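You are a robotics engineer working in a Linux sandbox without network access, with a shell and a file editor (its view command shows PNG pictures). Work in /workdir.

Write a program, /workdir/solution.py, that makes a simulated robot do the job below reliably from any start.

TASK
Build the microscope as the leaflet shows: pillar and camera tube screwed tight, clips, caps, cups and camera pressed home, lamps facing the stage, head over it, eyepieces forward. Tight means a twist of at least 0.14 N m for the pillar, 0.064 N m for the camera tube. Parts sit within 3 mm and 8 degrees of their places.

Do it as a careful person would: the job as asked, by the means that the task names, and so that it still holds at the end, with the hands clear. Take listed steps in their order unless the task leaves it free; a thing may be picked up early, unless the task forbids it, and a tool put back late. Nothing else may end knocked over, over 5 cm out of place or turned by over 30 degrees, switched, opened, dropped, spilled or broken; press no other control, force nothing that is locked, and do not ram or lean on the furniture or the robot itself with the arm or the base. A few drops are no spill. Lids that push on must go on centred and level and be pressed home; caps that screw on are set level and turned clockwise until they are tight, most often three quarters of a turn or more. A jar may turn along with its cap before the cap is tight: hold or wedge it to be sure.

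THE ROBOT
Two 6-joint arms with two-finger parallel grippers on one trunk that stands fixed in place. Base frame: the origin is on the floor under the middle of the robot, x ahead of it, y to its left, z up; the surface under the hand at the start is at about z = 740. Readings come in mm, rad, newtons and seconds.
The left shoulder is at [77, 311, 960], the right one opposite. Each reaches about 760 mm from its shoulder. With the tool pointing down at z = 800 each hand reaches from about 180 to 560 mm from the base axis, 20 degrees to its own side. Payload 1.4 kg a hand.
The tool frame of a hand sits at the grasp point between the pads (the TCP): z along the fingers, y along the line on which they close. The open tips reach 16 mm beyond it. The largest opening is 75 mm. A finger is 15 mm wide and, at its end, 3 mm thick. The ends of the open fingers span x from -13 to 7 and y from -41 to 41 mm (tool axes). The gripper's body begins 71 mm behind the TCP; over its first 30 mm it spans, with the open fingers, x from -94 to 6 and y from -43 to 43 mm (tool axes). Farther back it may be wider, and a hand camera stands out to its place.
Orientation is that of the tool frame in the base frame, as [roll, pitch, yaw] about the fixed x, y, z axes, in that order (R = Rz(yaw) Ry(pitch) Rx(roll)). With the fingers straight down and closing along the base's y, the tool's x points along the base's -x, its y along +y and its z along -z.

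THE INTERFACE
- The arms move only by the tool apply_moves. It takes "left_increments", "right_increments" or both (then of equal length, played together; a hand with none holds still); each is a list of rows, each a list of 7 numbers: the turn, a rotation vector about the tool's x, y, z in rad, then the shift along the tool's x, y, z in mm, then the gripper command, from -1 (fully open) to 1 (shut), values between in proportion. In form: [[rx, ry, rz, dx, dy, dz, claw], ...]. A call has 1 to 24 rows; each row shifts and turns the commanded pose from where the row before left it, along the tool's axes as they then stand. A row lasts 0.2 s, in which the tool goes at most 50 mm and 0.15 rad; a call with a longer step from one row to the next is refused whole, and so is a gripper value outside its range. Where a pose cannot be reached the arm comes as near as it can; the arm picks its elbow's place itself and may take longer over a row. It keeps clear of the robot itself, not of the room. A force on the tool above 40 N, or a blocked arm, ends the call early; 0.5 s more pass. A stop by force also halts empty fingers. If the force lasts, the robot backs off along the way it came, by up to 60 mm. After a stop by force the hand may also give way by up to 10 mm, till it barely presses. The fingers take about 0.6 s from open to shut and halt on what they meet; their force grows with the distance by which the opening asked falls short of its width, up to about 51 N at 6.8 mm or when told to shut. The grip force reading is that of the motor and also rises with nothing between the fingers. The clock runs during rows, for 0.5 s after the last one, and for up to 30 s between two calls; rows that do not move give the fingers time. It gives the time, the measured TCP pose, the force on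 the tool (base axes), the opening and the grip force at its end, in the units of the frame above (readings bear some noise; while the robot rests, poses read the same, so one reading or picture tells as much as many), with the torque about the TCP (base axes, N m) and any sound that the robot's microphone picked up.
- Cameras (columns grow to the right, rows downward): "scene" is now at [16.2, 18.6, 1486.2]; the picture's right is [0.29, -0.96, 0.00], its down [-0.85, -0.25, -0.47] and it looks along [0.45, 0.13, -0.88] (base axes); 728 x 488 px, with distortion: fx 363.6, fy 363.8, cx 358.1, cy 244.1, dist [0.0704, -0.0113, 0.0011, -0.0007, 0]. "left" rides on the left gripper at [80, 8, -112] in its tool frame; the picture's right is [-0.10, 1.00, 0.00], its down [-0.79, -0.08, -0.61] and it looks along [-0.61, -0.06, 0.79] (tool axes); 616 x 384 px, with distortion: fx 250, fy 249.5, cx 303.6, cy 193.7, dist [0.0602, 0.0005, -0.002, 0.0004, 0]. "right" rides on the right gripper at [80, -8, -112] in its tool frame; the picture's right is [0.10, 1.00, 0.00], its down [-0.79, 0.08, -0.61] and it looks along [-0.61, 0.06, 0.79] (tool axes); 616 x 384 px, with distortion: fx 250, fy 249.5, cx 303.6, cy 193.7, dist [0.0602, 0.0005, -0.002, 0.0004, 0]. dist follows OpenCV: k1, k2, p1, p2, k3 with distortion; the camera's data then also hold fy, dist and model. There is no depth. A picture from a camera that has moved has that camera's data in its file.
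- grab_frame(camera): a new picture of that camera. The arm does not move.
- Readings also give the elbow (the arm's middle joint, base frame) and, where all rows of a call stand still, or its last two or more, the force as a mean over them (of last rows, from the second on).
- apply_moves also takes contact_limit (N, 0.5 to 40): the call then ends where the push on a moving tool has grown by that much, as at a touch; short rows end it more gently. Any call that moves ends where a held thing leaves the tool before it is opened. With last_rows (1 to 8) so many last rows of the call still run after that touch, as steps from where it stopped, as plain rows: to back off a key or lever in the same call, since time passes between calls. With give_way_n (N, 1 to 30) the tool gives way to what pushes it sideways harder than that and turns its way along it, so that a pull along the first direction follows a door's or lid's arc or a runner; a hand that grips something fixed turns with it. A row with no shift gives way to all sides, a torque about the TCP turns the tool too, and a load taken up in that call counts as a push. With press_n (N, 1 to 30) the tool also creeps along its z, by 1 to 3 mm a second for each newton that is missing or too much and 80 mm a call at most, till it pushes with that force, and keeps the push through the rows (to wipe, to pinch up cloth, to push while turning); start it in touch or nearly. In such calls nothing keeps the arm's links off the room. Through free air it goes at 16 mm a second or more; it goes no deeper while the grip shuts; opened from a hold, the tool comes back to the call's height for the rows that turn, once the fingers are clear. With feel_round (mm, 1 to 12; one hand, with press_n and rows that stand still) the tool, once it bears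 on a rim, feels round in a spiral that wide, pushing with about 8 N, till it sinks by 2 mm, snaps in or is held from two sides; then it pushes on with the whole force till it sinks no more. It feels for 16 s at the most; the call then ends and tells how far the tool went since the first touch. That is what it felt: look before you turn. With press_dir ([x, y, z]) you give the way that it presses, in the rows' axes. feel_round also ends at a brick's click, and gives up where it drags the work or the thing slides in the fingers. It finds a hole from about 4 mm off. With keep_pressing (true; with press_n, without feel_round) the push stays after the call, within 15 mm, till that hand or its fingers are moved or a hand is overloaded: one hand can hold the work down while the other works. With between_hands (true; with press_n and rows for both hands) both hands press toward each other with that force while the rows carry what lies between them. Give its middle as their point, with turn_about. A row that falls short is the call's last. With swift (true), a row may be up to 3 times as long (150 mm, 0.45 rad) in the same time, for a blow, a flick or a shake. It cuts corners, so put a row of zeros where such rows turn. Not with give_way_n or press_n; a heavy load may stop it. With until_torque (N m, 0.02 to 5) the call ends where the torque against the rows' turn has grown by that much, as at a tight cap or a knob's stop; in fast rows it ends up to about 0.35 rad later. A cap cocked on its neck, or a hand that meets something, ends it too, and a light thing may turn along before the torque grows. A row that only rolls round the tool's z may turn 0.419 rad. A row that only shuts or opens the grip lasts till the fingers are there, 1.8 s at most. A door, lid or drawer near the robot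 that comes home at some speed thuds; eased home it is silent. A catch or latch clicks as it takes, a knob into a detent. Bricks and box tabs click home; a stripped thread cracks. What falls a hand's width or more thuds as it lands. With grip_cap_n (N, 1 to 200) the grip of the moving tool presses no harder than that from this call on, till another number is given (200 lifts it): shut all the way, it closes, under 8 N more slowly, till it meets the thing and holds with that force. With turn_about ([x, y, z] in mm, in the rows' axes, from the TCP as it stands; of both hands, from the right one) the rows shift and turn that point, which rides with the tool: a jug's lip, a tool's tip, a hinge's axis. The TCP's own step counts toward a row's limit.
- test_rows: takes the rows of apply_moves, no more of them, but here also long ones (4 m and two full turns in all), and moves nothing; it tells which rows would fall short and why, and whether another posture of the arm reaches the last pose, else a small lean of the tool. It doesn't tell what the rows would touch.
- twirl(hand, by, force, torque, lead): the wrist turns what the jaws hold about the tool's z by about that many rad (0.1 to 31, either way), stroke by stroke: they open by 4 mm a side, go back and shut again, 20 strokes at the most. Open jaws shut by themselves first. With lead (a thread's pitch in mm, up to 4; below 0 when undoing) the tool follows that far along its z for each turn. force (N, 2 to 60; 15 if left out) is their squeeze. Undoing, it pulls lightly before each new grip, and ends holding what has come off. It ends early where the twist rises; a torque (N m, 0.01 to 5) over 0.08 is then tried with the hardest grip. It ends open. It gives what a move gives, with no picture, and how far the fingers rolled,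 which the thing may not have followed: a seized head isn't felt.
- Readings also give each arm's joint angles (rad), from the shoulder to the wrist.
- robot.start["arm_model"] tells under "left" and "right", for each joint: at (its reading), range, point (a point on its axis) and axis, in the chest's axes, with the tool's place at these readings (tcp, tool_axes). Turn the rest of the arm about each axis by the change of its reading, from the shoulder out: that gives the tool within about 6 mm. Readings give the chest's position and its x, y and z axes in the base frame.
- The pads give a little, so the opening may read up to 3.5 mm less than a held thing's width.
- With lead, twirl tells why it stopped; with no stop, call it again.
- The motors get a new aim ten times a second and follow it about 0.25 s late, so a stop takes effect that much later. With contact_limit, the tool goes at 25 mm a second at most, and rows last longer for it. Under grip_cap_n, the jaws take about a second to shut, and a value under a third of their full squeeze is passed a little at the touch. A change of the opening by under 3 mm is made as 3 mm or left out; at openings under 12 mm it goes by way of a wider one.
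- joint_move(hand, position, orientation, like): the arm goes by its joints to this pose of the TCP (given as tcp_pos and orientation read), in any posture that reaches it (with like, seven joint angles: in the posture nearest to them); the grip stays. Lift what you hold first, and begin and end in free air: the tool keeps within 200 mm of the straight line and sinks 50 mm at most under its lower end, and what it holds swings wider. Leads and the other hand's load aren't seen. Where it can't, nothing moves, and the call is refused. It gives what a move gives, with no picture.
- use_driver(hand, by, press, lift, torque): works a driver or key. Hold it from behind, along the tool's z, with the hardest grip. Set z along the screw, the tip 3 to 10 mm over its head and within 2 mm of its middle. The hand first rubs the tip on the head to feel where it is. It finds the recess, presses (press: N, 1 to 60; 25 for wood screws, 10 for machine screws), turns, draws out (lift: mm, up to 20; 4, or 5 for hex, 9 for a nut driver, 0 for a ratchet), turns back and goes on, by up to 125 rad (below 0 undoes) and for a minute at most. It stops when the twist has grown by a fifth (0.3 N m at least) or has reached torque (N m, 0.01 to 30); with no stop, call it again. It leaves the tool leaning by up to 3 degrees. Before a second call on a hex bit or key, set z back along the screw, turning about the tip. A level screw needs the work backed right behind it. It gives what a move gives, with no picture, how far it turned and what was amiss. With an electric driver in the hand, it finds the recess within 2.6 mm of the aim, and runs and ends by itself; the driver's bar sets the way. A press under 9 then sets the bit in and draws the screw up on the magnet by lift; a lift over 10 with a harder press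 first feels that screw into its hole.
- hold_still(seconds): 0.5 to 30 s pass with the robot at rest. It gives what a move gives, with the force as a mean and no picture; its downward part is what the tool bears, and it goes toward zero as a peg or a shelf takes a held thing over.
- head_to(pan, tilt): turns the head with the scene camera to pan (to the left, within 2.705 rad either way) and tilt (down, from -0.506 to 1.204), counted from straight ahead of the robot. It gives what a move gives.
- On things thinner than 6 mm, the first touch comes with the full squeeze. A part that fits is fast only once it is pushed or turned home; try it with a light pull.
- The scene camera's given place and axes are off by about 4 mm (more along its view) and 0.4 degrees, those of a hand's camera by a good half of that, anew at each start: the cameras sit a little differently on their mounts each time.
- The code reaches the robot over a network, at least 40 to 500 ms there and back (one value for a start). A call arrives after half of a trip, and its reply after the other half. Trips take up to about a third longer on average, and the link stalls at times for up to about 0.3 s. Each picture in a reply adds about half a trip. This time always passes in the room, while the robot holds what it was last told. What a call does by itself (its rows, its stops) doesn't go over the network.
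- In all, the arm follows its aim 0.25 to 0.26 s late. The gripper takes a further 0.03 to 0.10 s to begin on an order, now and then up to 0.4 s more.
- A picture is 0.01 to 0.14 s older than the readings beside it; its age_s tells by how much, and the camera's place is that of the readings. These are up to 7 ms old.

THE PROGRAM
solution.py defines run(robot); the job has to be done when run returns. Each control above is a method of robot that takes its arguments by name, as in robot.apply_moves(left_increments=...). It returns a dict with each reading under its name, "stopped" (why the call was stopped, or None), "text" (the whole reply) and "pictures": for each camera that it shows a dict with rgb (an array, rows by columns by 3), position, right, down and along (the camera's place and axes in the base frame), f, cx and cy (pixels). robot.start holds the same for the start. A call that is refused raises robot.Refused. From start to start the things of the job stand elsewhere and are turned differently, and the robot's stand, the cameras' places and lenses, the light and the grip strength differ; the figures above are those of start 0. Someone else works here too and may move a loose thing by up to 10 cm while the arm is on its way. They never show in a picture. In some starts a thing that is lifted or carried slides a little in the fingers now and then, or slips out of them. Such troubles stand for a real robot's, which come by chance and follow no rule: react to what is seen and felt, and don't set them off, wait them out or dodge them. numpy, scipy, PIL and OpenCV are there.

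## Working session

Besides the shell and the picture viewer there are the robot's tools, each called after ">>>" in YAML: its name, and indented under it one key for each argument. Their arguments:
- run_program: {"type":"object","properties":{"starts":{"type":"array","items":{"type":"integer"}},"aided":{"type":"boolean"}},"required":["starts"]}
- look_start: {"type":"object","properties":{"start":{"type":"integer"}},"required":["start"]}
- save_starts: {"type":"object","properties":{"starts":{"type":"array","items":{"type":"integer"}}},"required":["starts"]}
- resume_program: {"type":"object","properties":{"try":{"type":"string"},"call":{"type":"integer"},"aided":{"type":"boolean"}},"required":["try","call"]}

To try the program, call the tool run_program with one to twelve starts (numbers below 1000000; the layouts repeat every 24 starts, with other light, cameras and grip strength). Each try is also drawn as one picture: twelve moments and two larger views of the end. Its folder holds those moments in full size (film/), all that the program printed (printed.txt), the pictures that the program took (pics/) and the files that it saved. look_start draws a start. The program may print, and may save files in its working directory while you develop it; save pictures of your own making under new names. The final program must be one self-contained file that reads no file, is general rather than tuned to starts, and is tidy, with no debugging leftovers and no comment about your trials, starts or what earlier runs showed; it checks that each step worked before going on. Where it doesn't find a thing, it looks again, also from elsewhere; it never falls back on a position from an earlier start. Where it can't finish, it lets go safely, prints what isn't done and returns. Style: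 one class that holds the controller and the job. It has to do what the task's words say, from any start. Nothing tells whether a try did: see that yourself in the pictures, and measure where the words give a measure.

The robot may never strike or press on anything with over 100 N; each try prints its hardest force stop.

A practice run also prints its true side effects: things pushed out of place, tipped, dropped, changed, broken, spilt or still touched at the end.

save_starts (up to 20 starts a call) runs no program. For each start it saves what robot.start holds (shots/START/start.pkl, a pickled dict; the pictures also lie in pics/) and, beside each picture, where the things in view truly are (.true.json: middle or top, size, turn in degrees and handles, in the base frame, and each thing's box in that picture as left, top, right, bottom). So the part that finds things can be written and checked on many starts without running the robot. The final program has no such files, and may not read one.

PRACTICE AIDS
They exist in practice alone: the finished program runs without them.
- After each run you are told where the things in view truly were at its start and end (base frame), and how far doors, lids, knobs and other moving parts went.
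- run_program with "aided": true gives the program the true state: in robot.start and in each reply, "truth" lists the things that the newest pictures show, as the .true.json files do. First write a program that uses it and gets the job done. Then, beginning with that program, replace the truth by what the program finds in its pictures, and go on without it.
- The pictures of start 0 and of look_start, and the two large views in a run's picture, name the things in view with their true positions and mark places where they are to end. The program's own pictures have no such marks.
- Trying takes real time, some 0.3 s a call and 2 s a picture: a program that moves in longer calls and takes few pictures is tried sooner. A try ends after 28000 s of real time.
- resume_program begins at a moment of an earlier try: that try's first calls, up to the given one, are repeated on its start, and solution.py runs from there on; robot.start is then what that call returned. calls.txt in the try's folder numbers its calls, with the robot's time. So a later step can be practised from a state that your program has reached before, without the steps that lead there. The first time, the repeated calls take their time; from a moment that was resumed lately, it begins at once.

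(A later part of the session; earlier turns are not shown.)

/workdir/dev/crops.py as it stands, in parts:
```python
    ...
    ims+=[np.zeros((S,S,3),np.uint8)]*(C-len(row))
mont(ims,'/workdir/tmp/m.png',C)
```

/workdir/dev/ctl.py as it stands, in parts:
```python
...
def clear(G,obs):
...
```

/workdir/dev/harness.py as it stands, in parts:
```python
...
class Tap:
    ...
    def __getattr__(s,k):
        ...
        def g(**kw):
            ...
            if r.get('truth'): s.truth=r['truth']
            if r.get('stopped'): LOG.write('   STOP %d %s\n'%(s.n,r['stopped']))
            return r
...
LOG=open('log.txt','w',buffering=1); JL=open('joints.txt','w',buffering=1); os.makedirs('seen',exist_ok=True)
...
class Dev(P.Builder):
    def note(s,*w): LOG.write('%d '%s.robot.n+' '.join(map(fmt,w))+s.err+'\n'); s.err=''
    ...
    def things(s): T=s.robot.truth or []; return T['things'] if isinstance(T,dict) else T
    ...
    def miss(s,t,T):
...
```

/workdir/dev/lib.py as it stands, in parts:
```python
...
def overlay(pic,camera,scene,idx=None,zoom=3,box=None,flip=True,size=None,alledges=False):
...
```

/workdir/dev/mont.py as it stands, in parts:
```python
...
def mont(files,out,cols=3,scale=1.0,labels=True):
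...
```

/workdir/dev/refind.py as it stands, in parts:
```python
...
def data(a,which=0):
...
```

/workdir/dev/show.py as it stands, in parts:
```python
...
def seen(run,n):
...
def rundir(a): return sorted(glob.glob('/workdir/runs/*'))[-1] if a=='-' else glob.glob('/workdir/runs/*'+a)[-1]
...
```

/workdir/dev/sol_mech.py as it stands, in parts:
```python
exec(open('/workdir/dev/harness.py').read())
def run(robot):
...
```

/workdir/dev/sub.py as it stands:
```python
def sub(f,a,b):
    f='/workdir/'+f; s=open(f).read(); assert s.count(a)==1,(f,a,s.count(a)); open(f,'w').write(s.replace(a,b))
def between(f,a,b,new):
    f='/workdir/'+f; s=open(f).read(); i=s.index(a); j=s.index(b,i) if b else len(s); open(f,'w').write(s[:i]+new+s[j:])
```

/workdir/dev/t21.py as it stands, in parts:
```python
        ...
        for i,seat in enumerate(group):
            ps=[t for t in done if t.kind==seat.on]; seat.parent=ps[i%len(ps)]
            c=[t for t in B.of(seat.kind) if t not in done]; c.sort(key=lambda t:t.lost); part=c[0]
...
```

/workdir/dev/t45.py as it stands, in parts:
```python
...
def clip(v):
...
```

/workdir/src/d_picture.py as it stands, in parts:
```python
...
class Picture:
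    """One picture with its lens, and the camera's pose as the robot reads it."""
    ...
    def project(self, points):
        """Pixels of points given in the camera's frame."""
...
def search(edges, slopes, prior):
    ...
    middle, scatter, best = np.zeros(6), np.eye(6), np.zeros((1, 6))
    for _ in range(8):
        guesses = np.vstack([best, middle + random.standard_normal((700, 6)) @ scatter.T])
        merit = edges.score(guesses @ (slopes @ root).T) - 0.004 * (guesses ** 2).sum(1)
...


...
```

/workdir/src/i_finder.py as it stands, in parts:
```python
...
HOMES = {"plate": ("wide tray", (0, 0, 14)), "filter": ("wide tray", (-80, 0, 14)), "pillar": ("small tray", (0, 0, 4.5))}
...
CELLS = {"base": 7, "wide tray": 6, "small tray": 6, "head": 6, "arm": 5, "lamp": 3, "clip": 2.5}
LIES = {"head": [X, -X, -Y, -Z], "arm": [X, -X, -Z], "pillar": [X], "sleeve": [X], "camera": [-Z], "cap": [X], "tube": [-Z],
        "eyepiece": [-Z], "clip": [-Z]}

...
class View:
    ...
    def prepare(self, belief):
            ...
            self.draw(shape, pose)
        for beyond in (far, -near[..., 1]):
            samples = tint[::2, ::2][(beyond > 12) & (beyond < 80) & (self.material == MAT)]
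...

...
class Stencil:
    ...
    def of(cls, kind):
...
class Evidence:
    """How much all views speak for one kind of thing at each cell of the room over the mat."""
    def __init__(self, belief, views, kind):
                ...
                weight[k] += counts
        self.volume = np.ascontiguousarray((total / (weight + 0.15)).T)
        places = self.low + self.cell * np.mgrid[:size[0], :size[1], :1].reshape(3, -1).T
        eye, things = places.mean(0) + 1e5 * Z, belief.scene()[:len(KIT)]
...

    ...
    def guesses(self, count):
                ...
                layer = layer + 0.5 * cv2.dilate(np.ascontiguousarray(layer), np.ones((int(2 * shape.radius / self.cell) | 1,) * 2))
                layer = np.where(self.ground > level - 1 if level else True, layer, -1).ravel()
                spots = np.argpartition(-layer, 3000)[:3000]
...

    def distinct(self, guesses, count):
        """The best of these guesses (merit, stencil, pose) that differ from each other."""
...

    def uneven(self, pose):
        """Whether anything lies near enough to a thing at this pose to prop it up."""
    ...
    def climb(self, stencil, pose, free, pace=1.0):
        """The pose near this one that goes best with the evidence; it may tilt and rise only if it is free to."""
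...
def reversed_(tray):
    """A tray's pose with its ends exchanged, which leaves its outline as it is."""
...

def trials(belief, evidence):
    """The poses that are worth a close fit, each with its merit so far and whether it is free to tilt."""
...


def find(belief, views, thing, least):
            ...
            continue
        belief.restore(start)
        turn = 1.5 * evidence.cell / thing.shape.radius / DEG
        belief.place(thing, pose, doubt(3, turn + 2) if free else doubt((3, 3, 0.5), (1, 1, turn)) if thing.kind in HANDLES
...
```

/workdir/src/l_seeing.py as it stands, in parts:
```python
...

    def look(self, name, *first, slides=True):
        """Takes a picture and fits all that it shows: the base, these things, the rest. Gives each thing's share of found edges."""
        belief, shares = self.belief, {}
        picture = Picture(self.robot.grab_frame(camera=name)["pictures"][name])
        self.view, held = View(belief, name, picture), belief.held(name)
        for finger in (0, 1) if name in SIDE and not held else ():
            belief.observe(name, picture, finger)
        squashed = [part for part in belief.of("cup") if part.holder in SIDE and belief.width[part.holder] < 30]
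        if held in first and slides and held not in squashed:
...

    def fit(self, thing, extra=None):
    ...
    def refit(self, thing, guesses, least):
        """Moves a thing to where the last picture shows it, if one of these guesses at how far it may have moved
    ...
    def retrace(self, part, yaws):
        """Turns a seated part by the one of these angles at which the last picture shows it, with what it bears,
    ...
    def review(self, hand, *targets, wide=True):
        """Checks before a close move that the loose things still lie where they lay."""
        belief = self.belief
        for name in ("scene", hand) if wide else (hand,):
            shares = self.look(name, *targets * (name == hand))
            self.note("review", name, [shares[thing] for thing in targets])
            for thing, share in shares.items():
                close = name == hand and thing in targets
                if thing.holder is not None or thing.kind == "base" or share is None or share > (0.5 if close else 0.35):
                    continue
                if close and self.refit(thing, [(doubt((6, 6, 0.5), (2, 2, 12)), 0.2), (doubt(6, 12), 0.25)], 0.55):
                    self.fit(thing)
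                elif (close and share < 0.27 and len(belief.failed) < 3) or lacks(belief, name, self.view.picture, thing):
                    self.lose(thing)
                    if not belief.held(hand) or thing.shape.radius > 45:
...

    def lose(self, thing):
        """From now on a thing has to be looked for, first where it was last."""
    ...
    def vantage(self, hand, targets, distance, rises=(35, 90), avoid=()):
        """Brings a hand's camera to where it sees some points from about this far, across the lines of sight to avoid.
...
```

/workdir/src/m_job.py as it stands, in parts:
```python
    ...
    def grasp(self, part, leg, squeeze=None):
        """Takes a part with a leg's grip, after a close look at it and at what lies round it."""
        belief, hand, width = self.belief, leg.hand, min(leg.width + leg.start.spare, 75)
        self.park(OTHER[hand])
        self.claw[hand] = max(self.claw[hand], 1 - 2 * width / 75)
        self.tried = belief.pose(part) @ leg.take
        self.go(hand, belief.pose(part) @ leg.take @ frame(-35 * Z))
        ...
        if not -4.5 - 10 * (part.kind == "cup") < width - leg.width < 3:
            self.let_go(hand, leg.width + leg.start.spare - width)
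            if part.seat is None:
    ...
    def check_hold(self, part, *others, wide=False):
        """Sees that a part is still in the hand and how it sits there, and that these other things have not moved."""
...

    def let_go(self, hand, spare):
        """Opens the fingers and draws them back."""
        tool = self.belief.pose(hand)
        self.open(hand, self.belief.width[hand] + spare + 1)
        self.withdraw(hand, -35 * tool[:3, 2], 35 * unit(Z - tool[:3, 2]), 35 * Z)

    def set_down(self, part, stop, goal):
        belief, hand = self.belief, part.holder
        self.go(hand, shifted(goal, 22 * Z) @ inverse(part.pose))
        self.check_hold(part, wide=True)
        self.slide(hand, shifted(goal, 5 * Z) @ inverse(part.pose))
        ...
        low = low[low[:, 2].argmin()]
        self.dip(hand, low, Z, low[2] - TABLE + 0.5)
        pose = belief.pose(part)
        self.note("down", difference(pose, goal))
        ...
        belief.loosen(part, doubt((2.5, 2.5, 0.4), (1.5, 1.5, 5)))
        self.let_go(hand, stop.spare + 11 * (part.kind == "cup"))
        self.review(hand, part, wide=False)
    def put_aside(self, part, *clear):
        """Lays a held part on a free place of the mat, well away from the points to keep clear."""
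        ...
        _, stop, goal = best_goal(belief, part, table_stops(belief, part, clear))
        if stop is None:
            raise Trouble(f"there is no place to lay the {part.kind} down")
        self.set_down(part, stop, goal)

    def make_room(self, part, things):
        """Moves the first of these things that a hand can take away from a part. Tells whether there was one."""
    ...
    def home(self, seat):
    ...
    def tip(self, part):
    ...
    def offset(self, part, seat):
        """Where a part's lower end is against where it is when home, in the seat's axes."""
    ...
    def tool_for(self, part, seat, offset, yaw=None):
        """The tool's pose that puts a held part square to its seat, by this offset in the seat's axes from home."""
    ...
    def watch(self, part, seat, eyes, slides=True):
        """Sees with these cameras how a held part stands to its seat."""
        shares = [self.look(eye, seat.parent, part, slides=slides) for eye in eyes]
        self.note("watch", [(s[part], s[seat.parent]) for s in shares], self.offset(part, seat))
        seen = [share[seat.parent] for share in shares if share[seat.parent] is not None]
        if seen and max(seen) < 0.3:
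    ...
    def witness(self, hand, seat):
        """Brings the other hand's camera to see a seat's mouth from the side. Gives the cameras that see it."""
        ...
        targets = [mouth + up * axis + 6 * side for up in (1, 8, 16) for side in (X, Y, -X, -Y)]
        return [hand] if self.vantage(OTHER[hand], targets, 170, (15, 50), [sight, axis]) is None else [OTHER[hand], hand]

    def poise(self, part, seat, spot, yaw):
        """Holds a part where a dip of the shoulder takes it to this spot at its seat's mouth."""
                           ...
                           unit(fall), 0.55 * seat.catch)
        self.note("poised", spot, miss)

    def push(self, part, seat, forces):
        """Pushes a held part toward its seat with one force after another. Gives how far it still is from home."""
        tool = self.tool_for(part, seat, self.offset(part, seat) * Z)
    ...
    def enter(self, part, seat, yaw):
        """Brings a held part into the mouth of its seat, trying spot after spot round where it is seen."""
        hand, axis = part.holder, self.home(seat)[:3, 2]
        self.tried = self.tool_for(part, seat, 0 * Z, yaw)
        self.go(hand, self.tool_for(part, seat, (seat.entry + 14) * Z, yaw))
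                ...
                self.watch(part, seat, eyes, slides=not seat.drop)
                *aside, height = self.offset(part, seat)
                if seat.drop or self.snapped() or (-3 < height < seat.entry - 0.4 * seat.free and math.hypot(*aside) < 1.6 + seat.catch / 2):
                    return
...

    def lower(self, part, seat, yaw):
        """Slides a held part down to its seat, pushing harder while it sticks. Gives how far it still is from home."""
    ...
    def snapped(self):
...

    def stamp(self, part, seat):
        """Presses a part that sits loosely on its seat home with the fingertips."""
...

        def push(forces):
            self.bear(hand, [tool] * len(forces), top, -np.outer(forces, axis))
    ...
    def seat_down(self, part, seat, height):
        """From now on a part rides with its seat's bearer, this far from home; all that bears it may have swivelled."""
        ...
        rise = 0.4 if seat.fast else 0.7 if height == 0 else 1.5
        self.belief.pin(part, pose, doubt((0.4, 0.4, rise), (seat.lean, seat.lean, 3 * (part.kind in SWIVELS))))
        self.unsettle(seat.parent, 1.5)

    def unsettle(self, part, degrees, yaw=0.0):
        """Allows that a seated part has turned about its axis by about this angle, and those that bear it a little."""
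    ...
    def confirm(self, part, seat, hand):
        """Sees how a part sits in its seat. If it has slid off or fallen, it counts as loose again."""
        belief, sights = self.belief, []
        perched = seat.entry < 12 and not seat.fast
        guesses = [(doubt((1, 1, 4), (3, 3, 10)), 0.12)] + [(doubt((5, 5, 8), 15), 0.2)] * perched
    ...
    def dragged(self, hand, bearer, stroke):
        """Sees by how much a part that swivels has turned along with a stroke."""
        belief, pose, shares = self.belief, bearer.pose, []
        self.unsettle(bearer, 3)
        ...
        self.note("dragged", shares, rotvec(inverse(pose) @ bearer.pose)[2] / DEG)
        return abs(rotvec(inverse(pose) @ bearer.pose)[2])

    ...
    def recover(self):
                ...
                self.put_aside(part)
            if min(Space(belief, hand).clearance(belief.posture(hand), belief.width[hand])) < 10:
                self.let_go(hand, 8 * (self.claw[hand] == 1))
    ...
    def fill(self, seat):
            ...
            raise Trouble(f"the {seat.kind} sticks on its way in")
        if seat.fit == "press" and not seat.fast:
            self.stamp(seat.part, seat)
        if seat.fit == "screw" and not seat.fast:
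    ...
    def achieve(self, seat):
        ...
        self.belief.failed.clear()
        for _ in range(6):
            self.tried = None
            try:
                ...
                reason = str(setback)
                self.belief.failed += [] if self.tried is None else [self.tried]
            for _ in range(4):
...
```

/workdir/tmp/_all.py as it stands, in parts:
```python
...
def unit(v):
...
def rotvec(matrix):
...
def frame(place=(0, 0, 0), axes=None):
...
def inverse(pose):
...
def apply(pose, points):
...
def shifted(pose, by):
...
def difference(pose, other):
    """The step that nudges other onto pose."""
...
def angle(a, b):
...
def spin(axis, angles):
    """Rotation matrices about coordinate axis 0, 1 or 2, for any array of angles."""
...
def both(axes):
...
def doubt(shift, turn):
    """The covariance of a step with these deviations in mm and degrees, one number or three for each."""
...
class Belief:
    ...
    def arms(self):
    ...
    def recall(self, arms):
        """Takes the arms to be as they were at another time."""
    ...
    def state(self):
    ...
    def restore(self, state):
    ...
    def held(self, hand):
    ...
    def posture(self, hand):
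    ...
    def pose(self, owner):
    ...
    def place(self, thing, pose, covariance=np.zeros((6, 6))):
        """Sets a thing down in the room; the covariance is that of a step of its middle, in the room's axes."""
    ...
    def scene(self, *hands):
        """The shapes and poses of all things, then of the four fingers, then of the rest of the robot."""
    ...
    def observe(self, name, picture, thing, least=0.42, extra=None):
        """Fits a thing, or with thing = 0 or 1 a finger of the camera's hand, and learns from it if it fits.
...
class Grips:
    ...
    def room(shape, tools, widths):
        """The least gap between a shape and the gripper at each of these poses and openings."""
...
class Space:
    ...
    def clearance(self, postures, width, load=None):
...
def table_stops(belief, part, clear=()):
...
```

```bash
cd /workdir/dev; python - <<'EOF'
from sub import *
f='src/l_seeing.py'
sub(f,'''    def look(self, name, *first, slides=True):''','''    def shoot(self, name):
        self.view = View(self.belief, name, Picture(self.robot.grab_frame(camera=name)["pictures"][name]))

    def look(self, name, *first, slides=True):''')
sub(f,'''        belief, shares = self.belief, {}
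        picture = Picture(self.robot.grab_frame(camera=name)["pictures"][name])
        self.view, held = View(belief, name, picture), belief.held(name)
        for finger in (0, 1) if name in SIDE and not held else ():
            belief.observe(name, picture, finger)
''','''        belief, held, shares = self.belief, self.belief.held(name), {}
        self.shoot(name)
        for finger in (0, 1) if name in SIDE and not held else ():
            self.fit(finger)
''')
f='src/m_job.py'
sub(f,'min(leg.width + leg.start.spare, 75)','min(leg.width + leg.spare, 75)')
sub(f,'''        self.claw[hand] = max(self.claw[hand], 1 - 2 * width / 75)
''','''        self.narrow(hand, width)
''')
sub(f,'leg.width + leg.start.spare - width','leg.width + leg.spare - width')
sub(f,'''    def let_go(self, hand, spare):
        """Opens the fingers and draws them back."""
        tool = self.belief.pose(hand)
        self.open(hand, self.belief.width[hand] + spare + 1)
        self.withdraw(hand, -35 * tool[:3, 2], 35 * unit(Z - tool[:3, 2]), 35 * Z)
''','''    def let_go(self, hand, spare):
        """Opens the fingers and draws them back."""
        self.open(hand, self.belief.width[hand] + spare + 1)
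        self.back_off(hand, 35)
''')
sub(f,'''    def set_down(self, part, stop, goal):
        belief, hand = self.belief, part.holder
        self.go(hand, shifted(goal, 22 * Z) @ inverse(part.pose))
''','''    def set_down(self, part, goal):
        belief, hand = self.belief, part.holder
        self.go(hand, shifted(goal, (22 + 12 * self.heavy(hand)) * Z) @ inverse(part.pose))
''')
sub(f,'''        self.dip(hand, low, Z, low[2] - TABLE + 0.5)
''','''        self.dip(hand, low, Z, low[2] - apply(goal, part.shape.cloud)[:, 2].min() + 0.5)
''')
sub(f,'''        self.let_go(hand, stop.spare + 11 * (part.kind == "cup"))''','''        self.let_go(hand, 8 + 11 * (part.kind == "cup"))''')
between(f,'''        belief = self.belief
        _, stop, goal = best_goal(belief, part, table_stops(belief, part, clear))''','''    def make_room''','''        belief = self.belief
        goal = best_goal(belief, part, table_stops(belief, part, clear))[2]
        if goal is not None:
            return self.set_down(part, goal)
        goal = best_goal(belief, part, last_resorts(belief, part))[2]
        if goal is None:
            raise Trouble(f"there is no place to lay the {part.kind} down")
        self.set_down(part, goal)
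        self.lose(part)
        raise Trouble(f"the {part.kind} could not be laid down flat")

''')
sub(f,'''        return [hand] if self.vantage(OTHER[hand], targets, 170, (15, 50), [sight, axis]) is None else [OTHER[hand], hand]''',
'''        return [hand] if self.vantage(OTHER[hand], targets, 170, (15, 50), [sight, axis]) is None else [hand, OTHER[hand]]''')
sub(f,'''        self.note("poised", spot, miss)
''','''        self.note("poised", spot, miss)
        if np.linalg.norm(miss[:3]) > 5 + seat.catch:
            raise Trouble(f"something is in the way of the {part.kind}")
''')
between(f,'''        hand, axis = part.holder, self.home(seat)[:3, 2]
        self.tried = self.tool_for(part, seat, 0 * Z, yaw)''','''    def lower(self''','''        hand, axis, misses = part.holder, self.home(seat)[:3, 2], np.zeros((0, 2))
        self.tried, swings = self.tool_for(part, seat, 0 * Z, yaw), seat.on not in ("base", "pillar")
        self.go(hand, self.tool_for(part, seat, (seat.entry + 14 + 14 * self.heavy(hand)) * Z, yaw))
        self.check_hold(part, seat.parent)
        eyes = self.witness(hand, seat)
        if self.heavy(hand):
            self.watch(part, seat, eyes)
            self.settle(hand, self.tool_for(part, seat, (seat.entry + 17) * Z, yaw), tolerance=3)
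        self.slide(hand, self.tool_for(part, seat, (seat.entry + 7) * Z, yaw), 4)
        self.heard.clear()
        for count in range(14):
            before = self.offset(part, seat)
            self.watch(part, seat, eyes if count % 3 == 0 else eyes[:swings])
            misses += (self.offset(part, seat) - before)[:2] * (not swings)
            self.poise(part, seat, likeliest(misses, seat.catch), yaw)
            self.dip(hand, self.tip(part), axis, self.offset(part, seat)[2] - seat.entry + min(seat.free, 2.8))
            landed = self.offset(part, seat)[:2]
            self.note("dipped", seat.entry, self.offset(part, seat))
            if seat.drop:
                self.watch(part, seat, eyes, slides=False)
                if count > 1 or np.linalg.norm(self.offset(part, seat)[:2]) < 0.8:
                    return
            else:
                misses = np.vstack([misses, landed])
                if self.push(part, seat, [1, 2, 3, 3]) < seat.entry - 0.55 * seat.free and self.is_in(part, seat, eyes):
                    return
                self.push(part, seat, [1, 0])
            self.dip(hand, self.tip(part), axis, self.offset(part, seat)[2] - seat.entry - 3)
            self.unsettle(seat.parent, 1.0)
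        raise Trouble(f"the {part.kind} does not go in")

    def is_in(self, part, seat, eyes):
        """Sees whether a held part that has sunk has gone into its seat rather than beside it."""
        self.unsettle(seat.parent, 1.0)
        self.watch(part, seat, eyes, slides=False)
        *aside, height = self.offset(part, seat)
        return self.snapped() or (-3 < height < seat.entry - 0.4 * seat.free and math.hypot(*aside) < 1.2 + (seat.free + seat.catch) / 2)

''')
between(f,'''    def stamp(self, part, seat):''','''        def push(forces):''','''    def touch(self, part, seat):
        """Brings a hand's fingertips to just over a seated part's top. Gives the hand, its pose on the top, and that point."""
        belief, found = self.belief, best_stamp(self.belief, part)
        if found is None:
            raise Trouble(f"no hand can press the {part.kind} home")
        (hand, touch), (height, width), axis = found, TOPS[part.kind], self.home(seat)[:3, 2]
        self.note("stamp", hand, angle(touch[:3, 2], -Z) / DEG)
        self.park(OTHER[hand])
        self.narrow(hand, width)
        self.tried = belief.pose(part) @ touch
        self.go(hand, belief.pose(part) @ frame(12 * Z) @ touch)
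        self.open(hand, width)
        self.review(hand, part, wide=False)
        top, tool = apply(belief.pose(part), height * Z), belief.pose(part) @ touch
        self.settle(hand, shifted(tool, 2.5 * axis), top + 2.5 * axis, axis, 0.9 + bool(seat.drop))
        return hand, tool, top

    def bed(self, part, seat):
        """Rubs a disc round with the fingertips till it lies flat, since it may have come to lie on the rim of its recess."""
        for _ in range(3):
            hand, tool, top = self.touch(part, seat)
            inward = math.atan2(*(self.home(seat)[:2, 3] - self.belief.pose(part)[:2, 3])[::-1])
            circle = spin(2, inward + np.repeat(np.arange(9), 2) * math.pi / 4) @ [2.5, 0, -3]
            forces = np.vstack([-np.outer([1, 2, 3, 3], Z), circle, -np.outer([3, 2, 0], Z)])
            self.bear(hand, [tool] * len(forces), top, forces)
            self.note("rubbed", difference(self.belief.pose(hand), tool))
            self.withdraw(hand, 30 * Z, 30 * unit(Z - self.belief.pose(hand)[:3, 2]))
            self.seat_down(part, seat, 0)
            self.confirm(part, seat, hand)
            seat.fast = np.linalg.norm(self.offset(part, seat)) < 1.2 and angle(part.pose[:3, 2], Z) < 1.7 * DEG
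            if seat.fast:
                return self.seat_down(part, seat, 0)
        raise Trouble(f"the {part.kind} does not lie flat in its recess")

    def stamp(self, part, seat):
        """Presses a part that sits loosely on its seat home with the fingertips."""
        belief, axis, (hand, tool, top) = self.belief, self.home(seat)[:3, 2], self.touch(part, seat)

''')
sub(f,'''        self.belief.pin(part, pose, doubt((0.4, 0.4, rise), (seat.lean, seat.lean, 3 * (part.kind in SWIVELS))))
''','''        aside, lean = (1.2, 2) if seat.drop and not seat.fast else (0.4, seat.lean)
        self.belief.pin(part, pose, doubt((aside, aside, rise), (lean, lean, 3 * (part.kind in SWIVELS))))
''')
between(f,'''        belief, sights = self.belief, []
        perched''','''            *aside, height = self.offset(part, seat)
            tilt''','''        belief, sights, axes = self.belief, [], both(self.home(seat))
        perched, swivels = seat.entry < 12 and not seat.fast, part.kind in SWIVELS
        guesses = [(axes @ doubt((1, 1, 4), (3, 3, 10 * swivels)) @ axes.T, 0.12)] + [(doubt((5, 5, 8), 15), 0.2)] * perched
        while True:
            share = self.look(hand, seat.parent, part)[part]
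            if share is not None and share < 0.55:
                if (swivels and self.retrace(part, np.arange(-6, 7) * 9 * DEG)) or (not seat.fast and self.refit(part, guesses, 0.55)):
                    share = self.fit(part)
''')
sub(f,'''            if stop is None:
                self.put_aside(part)
''','''            if stop is None:
                belief.failed.append(leg.goal @ leg.grip)
                self.put_aside(part)
''')
sub(f,'self.set_down(part, stop, goal)\n        else','self.set_down(part, goal)\n        else')
between(f,'''        belief, pose, shares = self.belief, bearer.pose, []''','''        return abs(rotvec(inverse(pose) @ bearer.pose)[2])''','''        pose = bearer.pose
        self.unsettle(bearer, 3)
        self.shoot(hand)
        self.retrace(bearer, np.linspace(0, stroke, int(abs(stroke) / (9 * DEG)) + 2)[1:])
        self.look(hand, bearer)
        self.note("dragged", rotvec(inverse(pose) @ bearer.pose)[2] / DEG)
''')
sub(f,'''        if seat.fit == "press" and not seat.fast:
            self.stamp''','''        if seat.drop and not seat.fast:
            self.bed(seat.part, seat)
        if seat.fit == "press" and not seat.fast:
            self.stamp''')
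sub(f,'''        for _ in range(6):
            self.tried = None''','''        for _ in range(8):
            self.tried = None''')
sub(f,'''            if min(Space(belief, hand).clearance(belief.posture(hand), belief.width[hand])) < 10:''','''            if self.room(hand) < 10:''')
sub(f,'''        self.note("watch", [(s[part], s[seat.parent]) for s in shares], self.offset(part, seat))
''','''        shares and self.note("watch", [(s[part], s[seat.parent]) for s in shares], self.offset(part, seat))
''')
sub(f,'''                self.belief.failed += [] if self.tried is None else [self.tried]''','''                self.belief.failed.append(NOWHERE if self.tried is None else self.tried)''')
sub('dev/harness.py','''            if r.get('stopped'):''','''            if 'reach' in r['text']: LOG.write('   REACH %d %s\\n'%(s.n,[l for l in r['text'].split('\\n') if 'reach' in l]))
            if r.get('stopped'):''')
sub('dev/harness.py','''                seat.parent=''','') if 0 else None
EOF
cat > t49.py <<'EOF'
from show import *
for a in sys.argv[1:]:
    run=rundir(a); R={}
    for n in sorted(int(f[:-4]) for f in os.listdir(run+'/seen')):
        name,p,B=seen(run,n)
        for t in B.of('base','wide tray','small tray','arm','head'):
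            if t.lost or (t.kind in HANDLES and not t.seat): continue
            r=B.observe(name,p,t,extra=np.zeros((6,6)))
            if r: R.setdefault((t.kind,name=='scene'),[]).append((n,r[0],r[1]))
    for k,v in R.items():
        v=np.array(v); print(a,k,len(v),np.percentile(v[:,1],[5,25,50]).round(2),'low',(v[:,1]<0.4).sum(),[(int(n),round(s,2),int(c/max(s,0.01))) for n,s,c in v.tolist() if s<0.4][:8])
EOF
export OMP_NUM_THREADS=1; (python t49.py 033_start3 > ../tmp/r1.txt &); python t49.py 033_start1; sleep 10; cat ../tmp/r1.txt
```

```text
033_start1 ('base', False) 272 [0.   0.05 0.75] low 105 [(528, 0.12, 23), (535, 0.36, 27), (539, 0.32, 26), (625, 0.33, 28), (995, 0.23, 37), (1325, 0.05, 66), (1327, 0.04, 69), (1348, 0.16, 49)]
033_start1 ('wide tray', False) 121 [0.46 0.66 0.75] low 1 [(232, 0.4, 18)]
033_start1 ('small tray', False) 226 [0.05 0.22 0.61] low 100 [(1131, 0.22, 64), (1133, 0.03, 67), (1138, 0.0, 2), (1151, 0.06, 58), (1159, 0.08, 60), (1177, 0.17, 14), (1195, 0.25, 16), (1230, 0.39, 46)]
033_start1 ('base', True) 79 [0.11 0.15 0.7 ] low 37 [(1324, 0.05, 174), (1334, 0.13, 188), (1356, 0.15, 165), (1371, 0.26, 87), (1394, 0.13, 188), (1409, 0.33, 63), (1441, 0.12, 188), (1456, 0.13, 187)]
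033_start1 ('wide tray', True) 79 [0.72 0.78 0.8 ] low 0 []
033_start1 ('small tray', True) 79 [0.23 0.24 0.35] low 40 [(1163, 0.27, 225), (1206, 0.12, 168), (1310, 0.25, 240), (1324, 0.24, 240), (1334, 0.31, 94), (1356, 0.32, 123), (1371, 0.25, 196), (1394, 0.24, 240)]
033_start1 ('arm', False) 77 [0.   0.11 0.26] low 42 [(1325, 0.07, 34), (1327, 0.1, 30), (1348, 0.08, 63), (1357, 0.29, 45), (1365, 0.16, 39), (1385, 0.04, 43), (1388, 0.08, 40), (1389, 0.04, 44)]
033_start1 ('arm', True) 40 [0.23 0.24 0.26] low 36 [(1334, 0.27, 53), (1356, 0.26, 54), (1371, 0.27, 54), (1394, 0.27, 54), (1409, 0.23, 47), (1441, 0.24, 54), (1456, 0.25, 54), (1488, 0.26, 53)]
033_start1 ('head', False) 91 [0.01 0.08 0.13] low 68 [(1325, 0.06, 128), (1327, 0.06, 131), (1344, 0.08, 31), (1348, 0.08, 88), (1349, 0.07, 48), (1357, 0.22, 26), (1365, 0.3, 39), (1385, 0.03, 123)]
033_start1 ('head', True) 40 [0.2  0.25 0.27] low 37 [(1324, 0.29, 150), (1334, 0.24, 154), (1356, 0.24, 154), (1371, 0.25, 154), (1394, 0.25, 154), (1409, 0.27, 124), (1441, 0.25, 154), (1456, 0.24, 154)]
033_start3 ('base', False) 219 [0.59 0.77 0.81] low 6 [(477, 0.14, 62), (511, 0.03, 58), (547, 0.05, 66), (588, 0.07, 65), (623, 0.1, 64), (660, 0.07, 67)]
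033_start3 ('small tray', False) 141 [0.   0.15 0.59] low 61 [(7, 0.37, 18), (11, 0.11, 82), (15, 0.37, 45), (877, 0.21, 27), (879, 0.34, 33), (891, 0.26, 20), (1254, 0.07, 50), (1256, 0.11, 65)]
033_start3 ('wide tray', False) 128 [0.47 0.67 0.75] low 2 [(150, 0.34, 56), (162, 0.25, 65)]
033_start3 ('base', True) 44 [0.62 0.72 0.73] low 0 []
033_start3 ('wide tray', True) 44 [0.69 0.74 0.76] low 0 []
033_start3 ('small tray', True) 43 [0.24 0.26 0.8 ] low 13 [(221, 0.16, 46), (1282, 0.26, 225), (1311, 0.24, 92), (1323, 0.33, 103), (1365, 0.24, 229), (1452, 0.26, 241), (1460, 0.25, 241), (1478, 0.25, 241)]
033_start3 ('arm', False) 90 [0.43 0.64 0.71] low 4 [(1312, 0.08, 18), (1318, 0.27, 22), (1618, 0.33, 76), (1960, 0.36, 184)]
033_start3 ('arm', True) 17 [0.75 0.81 0.83] low 0 []
033_start3 ('head', False) 88 [0.36 0.63 0.7 ] low 5 [(1294, 0.22, 124), (1297, 0.32, 20), (1298, 0.3, 131), (1304, 0.25, 15), (1305, 0.26, 137)]
033_start3 ('head', True) 13 [0.7  0.74 0.75] low 0 []
```

```bash
cd /workdir/dev; python - <<'EOF'
from sub import *
sub('src/m_job.py','''        for _ in range(3):
            hand, tool, top = self.touch(part, seat)''','''        for leeway in (1, 1.3, 1.6):
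            hand, tool, top = self.touch(part, seat)''')
sub('src/m_job.py','''< 1.2 and angle(part.pose[:3, 2], Z) < 1.7 * DEG''','''< 1.2 * leeway and angle(part.pose[:3, 2], Z) < 1.7 * DEG * leeway''')
f='src/i_finder.py'
sub(f,'''LIES = {"head": [X, -X, -Y, -Z], "arm": [X, -X, -Z], "pillar": [X], "sleeve": [X], "camera": [-Z], "cap": [X], "tube": [-Z],
        "eyepiece": [-Z], "clip": [-Z]}''','''LIES = {"head": [unit([way * x, y, z]) for x, y, z in ((0.95, -0.3, 0.11), (0.63, 0.5, 0.6), (0.44, -0.86, 0.26)) for way in (1, -1)]
        + [unit([0, -0.35, -0.94]), unit([0, 0.5, -0.87]), -Y],
        "arm": [X, -X, -Z, unit([0.92, -0.11, 0.37]), unit([-0.92, -0.11, 0.37])], "pillar": [X], "sleeve": [X], "camera": [-Z],
        "cap": [X], "tube": [-Z], "eyepiece": [-Z], "clip": [-Z]}''')
sub(f,'''        self.volume = np.ascontiguousarray((total / (weight + 0.15)).T)
''','''        self.volume, self.barred = np.ascontiguousarray((total / (weight + 0.15)).T), np.zeros(size[:2], np.uint8)
''')
sub(f,'''                layer = np.where(self.ground > level - 1 if level else True, layer, -1).ravel()''','''                layer = np.where((self.barred == 0) & ((self.ground > level - 1) | (level == 0)), layer, -1).ravel()''')
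sub(f,'''    def distinct(self''','''    def bar(self, point):
        """Leaves what lies round a point out of later guesses."""
        cell = ((point - self.low)[1::-1] / self.cell).astype(int).tolist()
        cv2.circle(self.barred, cell, int(0.8 * SHAPES[self.kind].radius / self.cell), 1, -1)

    def distinct(self''')
between(f,'''def trials(belief''','''        belief.restore(start)
        turn''','''def trials(belief, evidence, rounds):
    """The poses that are worth a close fit, each with its merit so far and whether it is free to tilt.

    Each round leaves out the places of those before it."""
    for tray in belief.of(HOMES[evidence.kind][0]) if evidence.kind in HOMES else ():
        for pose in () if tray.lost else (tray.pose, reversed_(tray)):
            fill, _, pose = evidence.climb(evidence.stencils[0], pose @ frame(HOMES[evidence.kind][1]), False, 0.5)
            yield fill + 0.5, pose, False
    for count in [5] + [3] * (rounds - 1):
        guesses = evidence.guesses(3 * count + 1)
        for free in (False, True) if evidence.kind in HANDLES else (False,):
            climbed = [evidence.climb(stencil, pose, free) for _, stencil, pose in guesses if not free or evidence.uneven(pose)]
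            for fill, stencil, pose in evidence.distinct(climbed, count - free):
                evidence.bar(apply(pose, stencil.points[0]))
                yield fill, pose, free


def find(belief, views, thing, least):
    """Places a lost thing where the views speak most for it and its edges fit, if that has the least merit asked for."""
    evidence, start, results = Evidence(belief, views, thing.kind), belief.state(), []
    for fill, pose, free in trials(belief, evidence, 1 if least > 1 or thing.shape.radius > 60 else 2 if least > 0.9 else 5):
        if len(results) > 8 and max(result[0] for result in results) > 1.15:
            break
        if any(0.5 * fill + 0.88 < result[0] for result in results):
            continue
''')
EOF
export OMP_NUM_THREADS=1; (V=2 python refind.py clip 033_start4 033_start6 033_start8 > ../tmp/r1.txt 2>&1 &); V=2 python refind.py clip 033_start12 033_start16 033_start18; sleep 5; cat ../tmp/r1.txt
```

```text
033_start12 29 clip 1.20 e3! {f1.06 s0.54 c5.6 e3; f1.05 s0.67 c5.6 e3; f0.94 s0.28 c2.2 e34; f0.93 s0.15 c2.3 e23; f0.93 s0.22 c2.3 e18; f0.84 s0.20 c2.4F e178; f0.72 s0.16 c2.3F e169; f0.78 s0.21 c2.2 e125; f0.75 s0.35 c2.6 e117} | clip 1.01 e3 {f0.90 s0.17 c2.4 e177; f0.89 s0.15 c2.4 e177; f0.87 s0.18 c2.2 e175; f0.83 s0.08 c2.4 e173; f0.80 s0.13 c2.4 e156; f0.84 s0.20 c2.4F e177; f0.82 s0.14 c2.4F e152; f0.77 s0.13 c2.3F e155; f0.76 s0.13 c2.4F e173; f0.78 s0.19 c2.2 e114; f0.75 s0.35 c2.6 e117; f0.73 s0.40 c3.5 e242; f0.70 s0.28 c2.6F e117; f0.68 s0.46 c3.9F e243; f0.72 s0.17 c2.0 e226; f0.70 s0.29 c3.0 e243; f0.70 s0.39 c2.7 e120; f0.67 s0.28 c1.8F e247; f0.65 s0.27 c1.9F e227; f0.66 s0.41 c3.2 e219; f0.64 s0.35 c1.8 e152; f0.63 s0.30 c2.5 e145; f0.60 s0.48 c3.9F e221; f0.60 s0.27 c2.1F e102; f0.65 s0.68 c5.4 e3; f0.64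 s0.35 c5.1 e18; f0.62 s0.07 c1.6 e176; f0.61 s0.69 c5.4F e2; f0.59 s0.32 c5.2F e17} 11s
033_start16 23 clip 0.83 e669 {f0.83 s0.21 c1.7 e623; f0.83 s0.39 c3.0 e615; f0.81 s0.40 c3.2 e671; f0.80 s0.28 c2.7 e626; f0.79 s0.30 c3.2 e608; f0.78 s0.44 c3.3F e669; f0.76 s0.36 c3.0F e617; f0.76 s0.31 c3.1F e616; f0.70 s0.43 c3.0F e672; f0.75 s0.20 c1.5 e704; f0.73 s0.10 c1.7 e695; f0.71 s0.21 c1.7 e698; f0.65 s0.38 c2.4F e669; f0.63 s0.23 c1.3F e682; f0.79 s0.29 c3.2 e610; f0.73 s0.42 c3.4 e592; f0.70 s0.27 c2.0 e668; f0.70 s0.48 c3.4F e614; f0.68 s0.29 c3.3F e583; f0.78 s0.24 c1.7 e628; f0.68 s0.21 c0.5 e540; f0.65 s0.24 c1.6 e557; f0.74 s0.25 c1.7F e627; f0.78 s0.21 c1.7 e606; f0.71 s0.29 c2.0 e663; f0.68 s0.32 c3.1 e616; f0.73 s0.28 c2.5F e628; f0.65 s0.27 c2.0F e664} | clip 0.81 e609 {f0.83 s0.21 c1.7 e623; f0.83 s0.39 c3.0 e615; f0.80 s0.29 c1.8 e617; f0.79 s0.32 c3.2 e609; f0.76 s0.22 c1.5 e629; f0.76 s0.35 c3.0F e616; f0.76 s0.36 c3.1F e618; f0.69 s0.47 c3.2F e609; f0.69 s0.32 c3.3F e602; f0.75 s0.21 c1.5 e704; f0.74 s0.28 c1.8 e669; f0.73 s0.17 c1.4 e695; f0.67 s0.37 c2.3F e665; f0.65 s0.38 c2.4F e668; f0.71 s0.22 c1.7 e696; f0.69 s0.32 c3.3 e583; f0.68 s0.21 c0.5 e541; f0.68 s0.30 c3.3F e582; f0.79 s0.29 c3.2 e608; f0.78 s0.25 c1.7 e628; f0.72 s0.40 c3.4 e600; f0.73 s0.29 c2.5F e628; f0.67 s0.36 c3.3F e609; f0.71 s0.29 c2.0 e663; f0.67 s0.33 c2.7 e657; f0.67 s0.28 c1.6 e649; f0.65 s0.24 c2.0F e665; f0.64 s0.44 c1.7F e604} 13s
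033_start18 35 clip 1.29 e4! {f1.18 s0.70 c4.7 e4; f1.08 s0.58 c4.7 e4; f0.96 s0.33 c4.5 e22; f0.95 s0.28 c2.6 e36; f0.93 s0.29 c1.9 e35} | clip 0.89 e171 {f0.84 s0.26 c1.6 e145; f0.82 s0.19 c1.7 e141; f0.80 s0.19 c1.7 e151; f0.79 s0.32 c3.9 e153; f0.79 s0.48 c3.5 e155; f0.77 s0.45 c4.1F e154; f0.76 s0.28 c2.4F e155; f0.75 s0.51 c3.6F e171; f0.73 s0.48 c3.5F e180; f0.77 s0.34 c4.2 e156; f0.73 s0.38 c4.1 e213; f0.73 s0.19 c1.5 e200; f0.69 s0.42 c4.1F e168; f0.68 s0.48 c3.3F e224; f0.72 s0.03 c1.5 e263; f0.72 s0.37 c4.2 e176; f0.71 s0.41 c3.7 e259; f0.66 s0.50 c3.6F e212; f0.65 s0.53 c3.6F e271; f0.70 s0.19 c2.2 e261; f0.69 s0.42 c3.7 e246; f0.69 s0.43 c3.7 e245; f0.62 s0.46 c4.0F e250; f0.62 s0.51 c3.9F e239; f0.70 s0.44 c3.1 e218; f0.69 s0.36 c4.0 e214; f0.66 s0.35 c3.5 e267; f0.62 s0.13 c2.2F e273; f0.60 s0.37 c3.8F e268} 13s
033_start4 27 clip 1.06 e2 {f0.75 s0.10 c1.8 e238; f0.75 s0.25 c1.7 e233; f0.74 s0.13 c2.0 e228; f0.73 s0.26 c1.6 e213; f0.72 s0.70 c5.5 e2; f0.69 s0.21 c1.9F e234; f0.68 s0.71 c5.4F e2; f0.68 s0.14 c2.1F e230; f0.66 s0.39 c5.3F e31; f0.70 s0.46 c2.4 e162; f0.69 s0.35 c2.6 e148; f0.68 s0.25 c1.9 e140; f0.64 s0.51 c2.8F e163; f0.64 s0.29 c3.0F e143; f0.64 s0.35 c2.2 e161; f0.64 s0.42 c2.0 e168; f0.62 s0.32 c1.7 e521; f0.60 s0.67 c4.0F e4; f0.56 s0.33 c2.1F e163; f0.56 s0.13 c1.9 e23; f0.56 s0.42 c2.9 e131; f0.55 s0.05 c0.1 e241; f0.48 s0.12 c1.9F e21; f0.47 s0.35 c4.1F e5; f0.65 s0.29 c2.0 e125; f0.62 s0.34 c1.7 e524; f0.52 s0.46 c1.6 e256; f0.56 s0.25 c1.8F e123; f0.43 s0.58 c2.1F e259} | clip 0.97 e4 {f0.75 s0.10 c1.8 e238; f0.75 s0.26 c1.7 e232; f0.74 s0.13 c2.0 e228; f0.73 s0.26 c1.6 e213; f0.71 s0.09 c2.1 e235; f0.73 s0.28 c2.0F e229; f0.68 s0.14 c2.1F e230; f0.65 s0.25 c1.7F e211; f0.64 s0.48 c2.8F e163; f0.69 s0.35 c2.6 e148; f0.68 s0.19 c1.8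 e119; f0.68 s0.13 c1.7 e118; f0.61 s0.39 c2.7F e146; f0.61 s0.09 c1.6F e121; f0.64 s0.29 c1.8 e162; f0.64 s0.41 c2.0 e168; f0.62 s0.32 c1.7 e521; f0.56 s0.33 c2.1F e163; f0.52 s0.28 c2.1F e158; f0.59 s0.65 c3.9 e3; f0.57 s0.55 c3.9 e5; f0.56 s0.13 c1.9 e23; f0.60 s0.67 c4.0F e4; f0.58 s0.51 c4.0F e6; f0.62 s0.32 c1.7 e522; f0.55 s0.09 c0.1 e241; f0.53 s0.04 c0.1 e224; f0.46 s0.00 c0.0F e240; f0.43 s0.11 c0.2F e224} 12s
033_start6 25 clip 1.26 e2! {f1.25 s0.63 c5.5 e2; f1.15 s0.50 c5.4 e2; f1.00 s0.27 c2.6 e21; f0.96 s0.20 c2.6 e31; f0.95 s0.20 c2.6 e20} | clip 0.87 e266 {f0.74 s0.35 c3.4 e228; f0.72 s0.32 c3.4 e224; f0.71 s0.41 c3.1 e236; f0.71 s0.37 c3.4 e209; f0.71 s0.39 c3.0 e244; f0.68 s0.48 c2.9F e234; f0.67 s0.49 c2.5F e245; f0.66 s0.50 c2.6F e232; f0.66 s0.47 c2.9F e211; f0.74 s0.35 c2.9 e233; f0.69 s0.40 c3.1 e225; f0.67 s0.12 c1.9 e246; f0.64 s0.30 c3.5F e247; f0.61 s0.48 c3.0F e217; f0.74 s0.35 c2.9 e233; f0.66 s0.54 c2.3 e266; f0.63 s0.20 c1.4 e523; f0.62 s0.50 c2.3F e266; f0.58 s0.41 c2.7F e249; f0.61 s0.25 c1.4 e531; f0.58 s0.30 c1.1 e525; f0.58 s0.29 c1.6 e336; f0.52 s0.24 c1.9F e277; f0.48 s0.42 c2.1F e335; f0.56 s0.48 c2.0 e154; f0.55 s0.20 c0.7 e278; f0.53 s0.29 c2.2 e417; f0.50 s0.57 c2.0F e186; f0.47 s0.48 c1.9F e154} 11s
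033_start8 25 clip 0.99 e4 {f0.92 s0.53 c5.5 e4; f0.86 s0.54 c5.6 e5; f0.84 s0.26 c2.6 e5; f0.84 s0.24 c2.6 e16; f0.81 s0.21 c2.6 e18; f0.83 s0.26 c2.6F e16; f0.82 s0.29 c2.6F e18; f0.78 s0.23 c2.6F e27; f0.77 s0.27 c2.4F e31; f0.67 s0.24 c1.4 e267; f0.67 s0.22 c1.5 e258; f0.66 s0.41 c1.6 e277; f0.59 s0.26 c1.4F e264; f0.59 s0.23 c1.5F e258; f0.64 s0.29 c1.3 e163; f0.63 s0.39 c1.5 e275; f0.59 s0.34 c1.9 e279; f0.54 s0.26 c1.3F e168; f0.51 s0.42 c1.5F e283; f0.58 s0.11 c1.6 e160; f0.56 s0.27 c1.5 e271; f0.56 s0.15 c1.7 e489; f0.49 s0.41 c2.1F e277; f0.49 s0.30 c2.7F e162; f0.57 s0.28 c3.3 e279; f0.56 s0.18 c1.6 e302; f0.55 s0.46 c2.7 e293; f0.51 s0.43 c4.0F e5; f0.51 s0.37 c3.2F e286} | clip 0.93 e5 {f0.68 s0.23 c1.4 e265; f0.67 s0.21 c1.5 e258; f0.66 s0.41 c1.6 e277; f0.65 s0.48 c1.4 e249; f0.64 s0.23 c1.3 e162; f0.59 s0.24 c1.5F e257; f0.59 s0.21 c1.5F e258; f0.58 s0.51 c2.0F e284; f0.57 s0.17 c1.6F e245; f0.63 s0.39 c1.5 e276; f0.61 s0.14 c1.5 e269; f0.59 s0.34 c1.9 e279; f0.55 s0.25 c2.0F e270; f0.51 s0.36 c1.5F e282; f0.58 s0.11 c1.6 e160; f0.56 s0.27 c1.5 e271; f0.56 s0.14 c1.7 e489; f0.49 s0.40 c2.1F e277; f0.49 s0.31 c2.7F e162; f0.57 s0.28 c3.3 e279; f0.56 s0.19 c1.6 e302; f0.55 s0.46 c2.7 e293; f0.51 s0.43 c4.0F e5; f0.51 s0.53 c3.2F e284; f0.65 s0.45 c3.3 e5; f0.52 s0.26 c1.6 e270; f0.50 s0.19 c1.1 e771; f0.70 s0.58 c3.7F e5; f0.45 s0.44 c1.4F e281} 12s
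```

```bash
cd /workdir/dev; export OMP_NUM_THREADS=1; cat > t50.py <<'EOF'
from refind import *
ims=[]
for a in sys.argv[2:]:
    B,views,T=data(a); b=B.things[1]; off=apply(B.pose(b),b.shape.middle)-[c for k,c,x in T if k=='base'][-1]; off[2]=0
    k=sys.argv[1]; ts=B.of(k); arms=B.arms()
    for t in ts: B.place(t,NOWHERE)
    for v in views: v.prepare(B)
    B.recall(arms); E=Evidence(B,views,k); g=E.guesses(16)
    spots=[c+off for kk,c,x in T if kk==k][:2]+[apply(g[i][2],SHAPES[k].middle) for i in (0,8)]
    print(a,np.round(spots),[(x['tilt'],x['yaw']) for kk,c,x in T if kk==k],B.mat.round(),[t.kind for t in B.things if t.lost])
    for c in spots:
        sh=[v.sharpness(c[None]+[[0,0,8]]) for v in views]
        for i in np.argsort(sh)[::-1][[0,2]]:
            v=views[i]; m=apply(inverse(v.camera),c); u=v.picture.project(m); r=45*v.picture.lens[0,0]/m[2]
            im=overlay(v.picture,v.camera,B.scene(),[],zoom=95/r,box=(u[0]-r,u[1]-r,u[0]+r,u[1]+r),flip=False); cv2.putText(im,'%.2f'%sh[i],(3,14),0,0.5,(0,255,255),1); ims.append(im)
mont(ims,'/workdir/tmp/m.png',8)
EOF
python t50.py clip 033_start16 033_start6 033_start18
```

```text
033_start16 [[ 424.  320.  750.]
 [ 447.  510.  748.]
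 [ 734. -211.  752.]
 [ 740. -261.  761.]] [(90, -121.0), (90, 53.0)] [[ 291. -441.]
 [ 999.  535.]] ['head', 'clip', 'clip']
033_start6 [[320.  28. 745.]
 [400. 478. 750.]
 [318.  26. 745.]
 [345.  25. 747.]] [(90, 131.0), (90, 9.0)] [[ 245. -431.]
 [ 951.  547.]] ['clip', 'clip']
033_start18 [[456. 422. 749.]
 [307. 260. 745.]
 [304. 261. 745.]
 [317. 278. 747.]] [(90, -54.0), (90, -88.0)] [[ 250. -337.]
 [ 956.  639.]] ['clip', 'clip']
```

View /workdir/tmp/m.png

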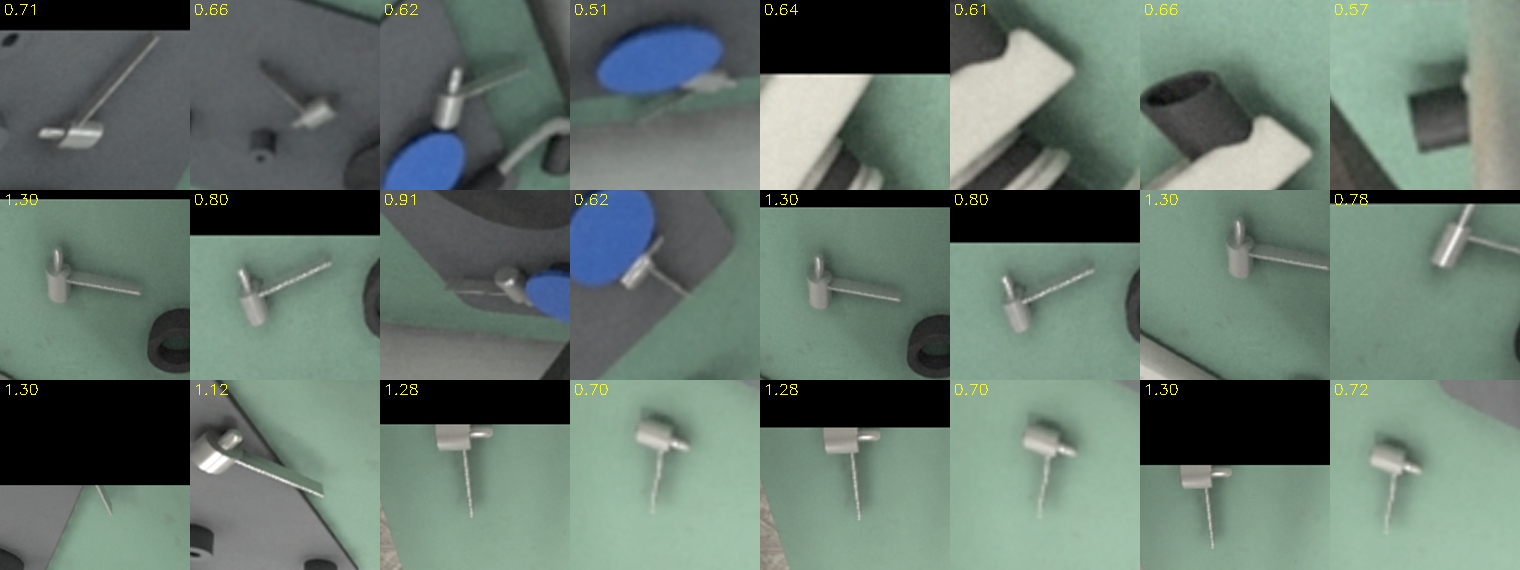

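```bash
cd /workdir/dev; export OMP_NUM_THREADS=1; python - <<'EOF'
from sub import *
f='src/i_finder.py'
sub(f,'''        for beyond in (far, -near[..., 1]):''','''        tray = cv2.resize((self.material == TRAY).astype(np.float32), tint.shape[1::-1], interpolation=cv2.INTER_NEAREST)
        if tray.sum() > 400:
            lighter = tint[..., 0] - np.median(tint[..., 0][tray > 0])
            lighter -= cv2.blur(tray * np.clip(lighter, -0.25, 0.25), (61, 61)) / (cv2.blur(tray, (61, 61)) + 0.02)
            self.likes[TRAY] = np.maximum(self.likes[TRAY] - 4 * np.minimum(np.maximum(lighter, 0) / 0.08, 4) ** 2, 12)
        for beyond in (far, -near[..., 1]):''')
EOF
sed -i "s/if V>1 or (V and (t.lost or err(t.kind,t.pose)>8 or m<1.05)): out\[-1\]+=' {'+'; '.join(\(.*\) for k,f,s,c,fr,_,p in TRACE)+'}'/if V>1 or (V and (t.lost or err(t.kind,t.pose)>8 or m<1.05)): out[-1]+=' {'+'; '.join(\1 for k,f,s,c,fr,_,p in sorted(TRACE,key=lambda x:-x[5])[:5])+'} n%d'%len(TRACE)/" refind.py; (python refind.py clip 033_start4 033_start6 033_start8 > ../tmp/r1.txt 2>&1 &); python refind.py clip 033_start12 033_start18;  python refind.py head,clip 033_start16; cat ../tmp/r1.txt
```

```text
033_start12 29 clip 1.20 e3! | clip 1.10 e2! 11s
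033_start18 35 clip 1.29 e4! | clip 0.99 e5 {f0.65 s0.66 c4.7F e5; f0.75 s0.51 c3.6F e171; f0.79 s0.48 c3.5 e155; f0.65 s0.53 c3.6F e271; f0.73 s0.48 c3.5F e180} n29 13s
033_start16 23 head 0.83 e3 {f0.99 s0.34 c3.0F e3; f1.00 s0.27 c2.2F e3; f1.06 s0.23 c1.7 e17; f0.99 s0.25 c1.8 e4; f1.00 s0.22 c1.8F e11} n9 | clip 1.04 e3 {f0.74 s0.67 c3.7 e3; f0.75 s0.64 c3.7F e5; f0.71 s0.66 c3.7F e4; f0.76 s0.58 c3.7 e5; f0.69 s0.44 c3.6F e17} n29 | clip 0.74 e356 {f0.52 s0.48 c2.5 e356; f0.59 s0.36 c0.5 e252; f0.55 s0.36 c2.3 e360; f0.45 s0.41 c2.4F e353; f0.70 s0.27 c0.5 e476} n26 15s
033_start4 27 clip 1.14 e2! | clip 1.09 e4 13s
033_start6 25 clip 1.26 e2! | clip 0.88 e38 {f0.52 s0.62 c2.9F e38; f0.66 s0.54 c2.3 e266; f0.66 s0.50 c2.6F e232; f0.67 s0.49 c2.5F e245; f0.50 s0.57 c2.0F e186} n29 11s
033_start8 25 clip 0.99 e4 {f0.91 s0.53 c5.5 e4; f0.86 s0.54 c5.6 e5; f0.78 s0.57 c3.7F e5; f0.70 s0.44 c3.3 e6; f0.55 s0.46 c2.7 e293} n29 | clip 0.96 e5 {f0.78 s0.57 c3.7F e5; f0.70 s0.45 c3.3 e6; f0.51 s0.53 c3.2F e284; f0.65 s0.46 c1.4 e249; f0.66 s0.41 c1.6 e277} n29 13s
```

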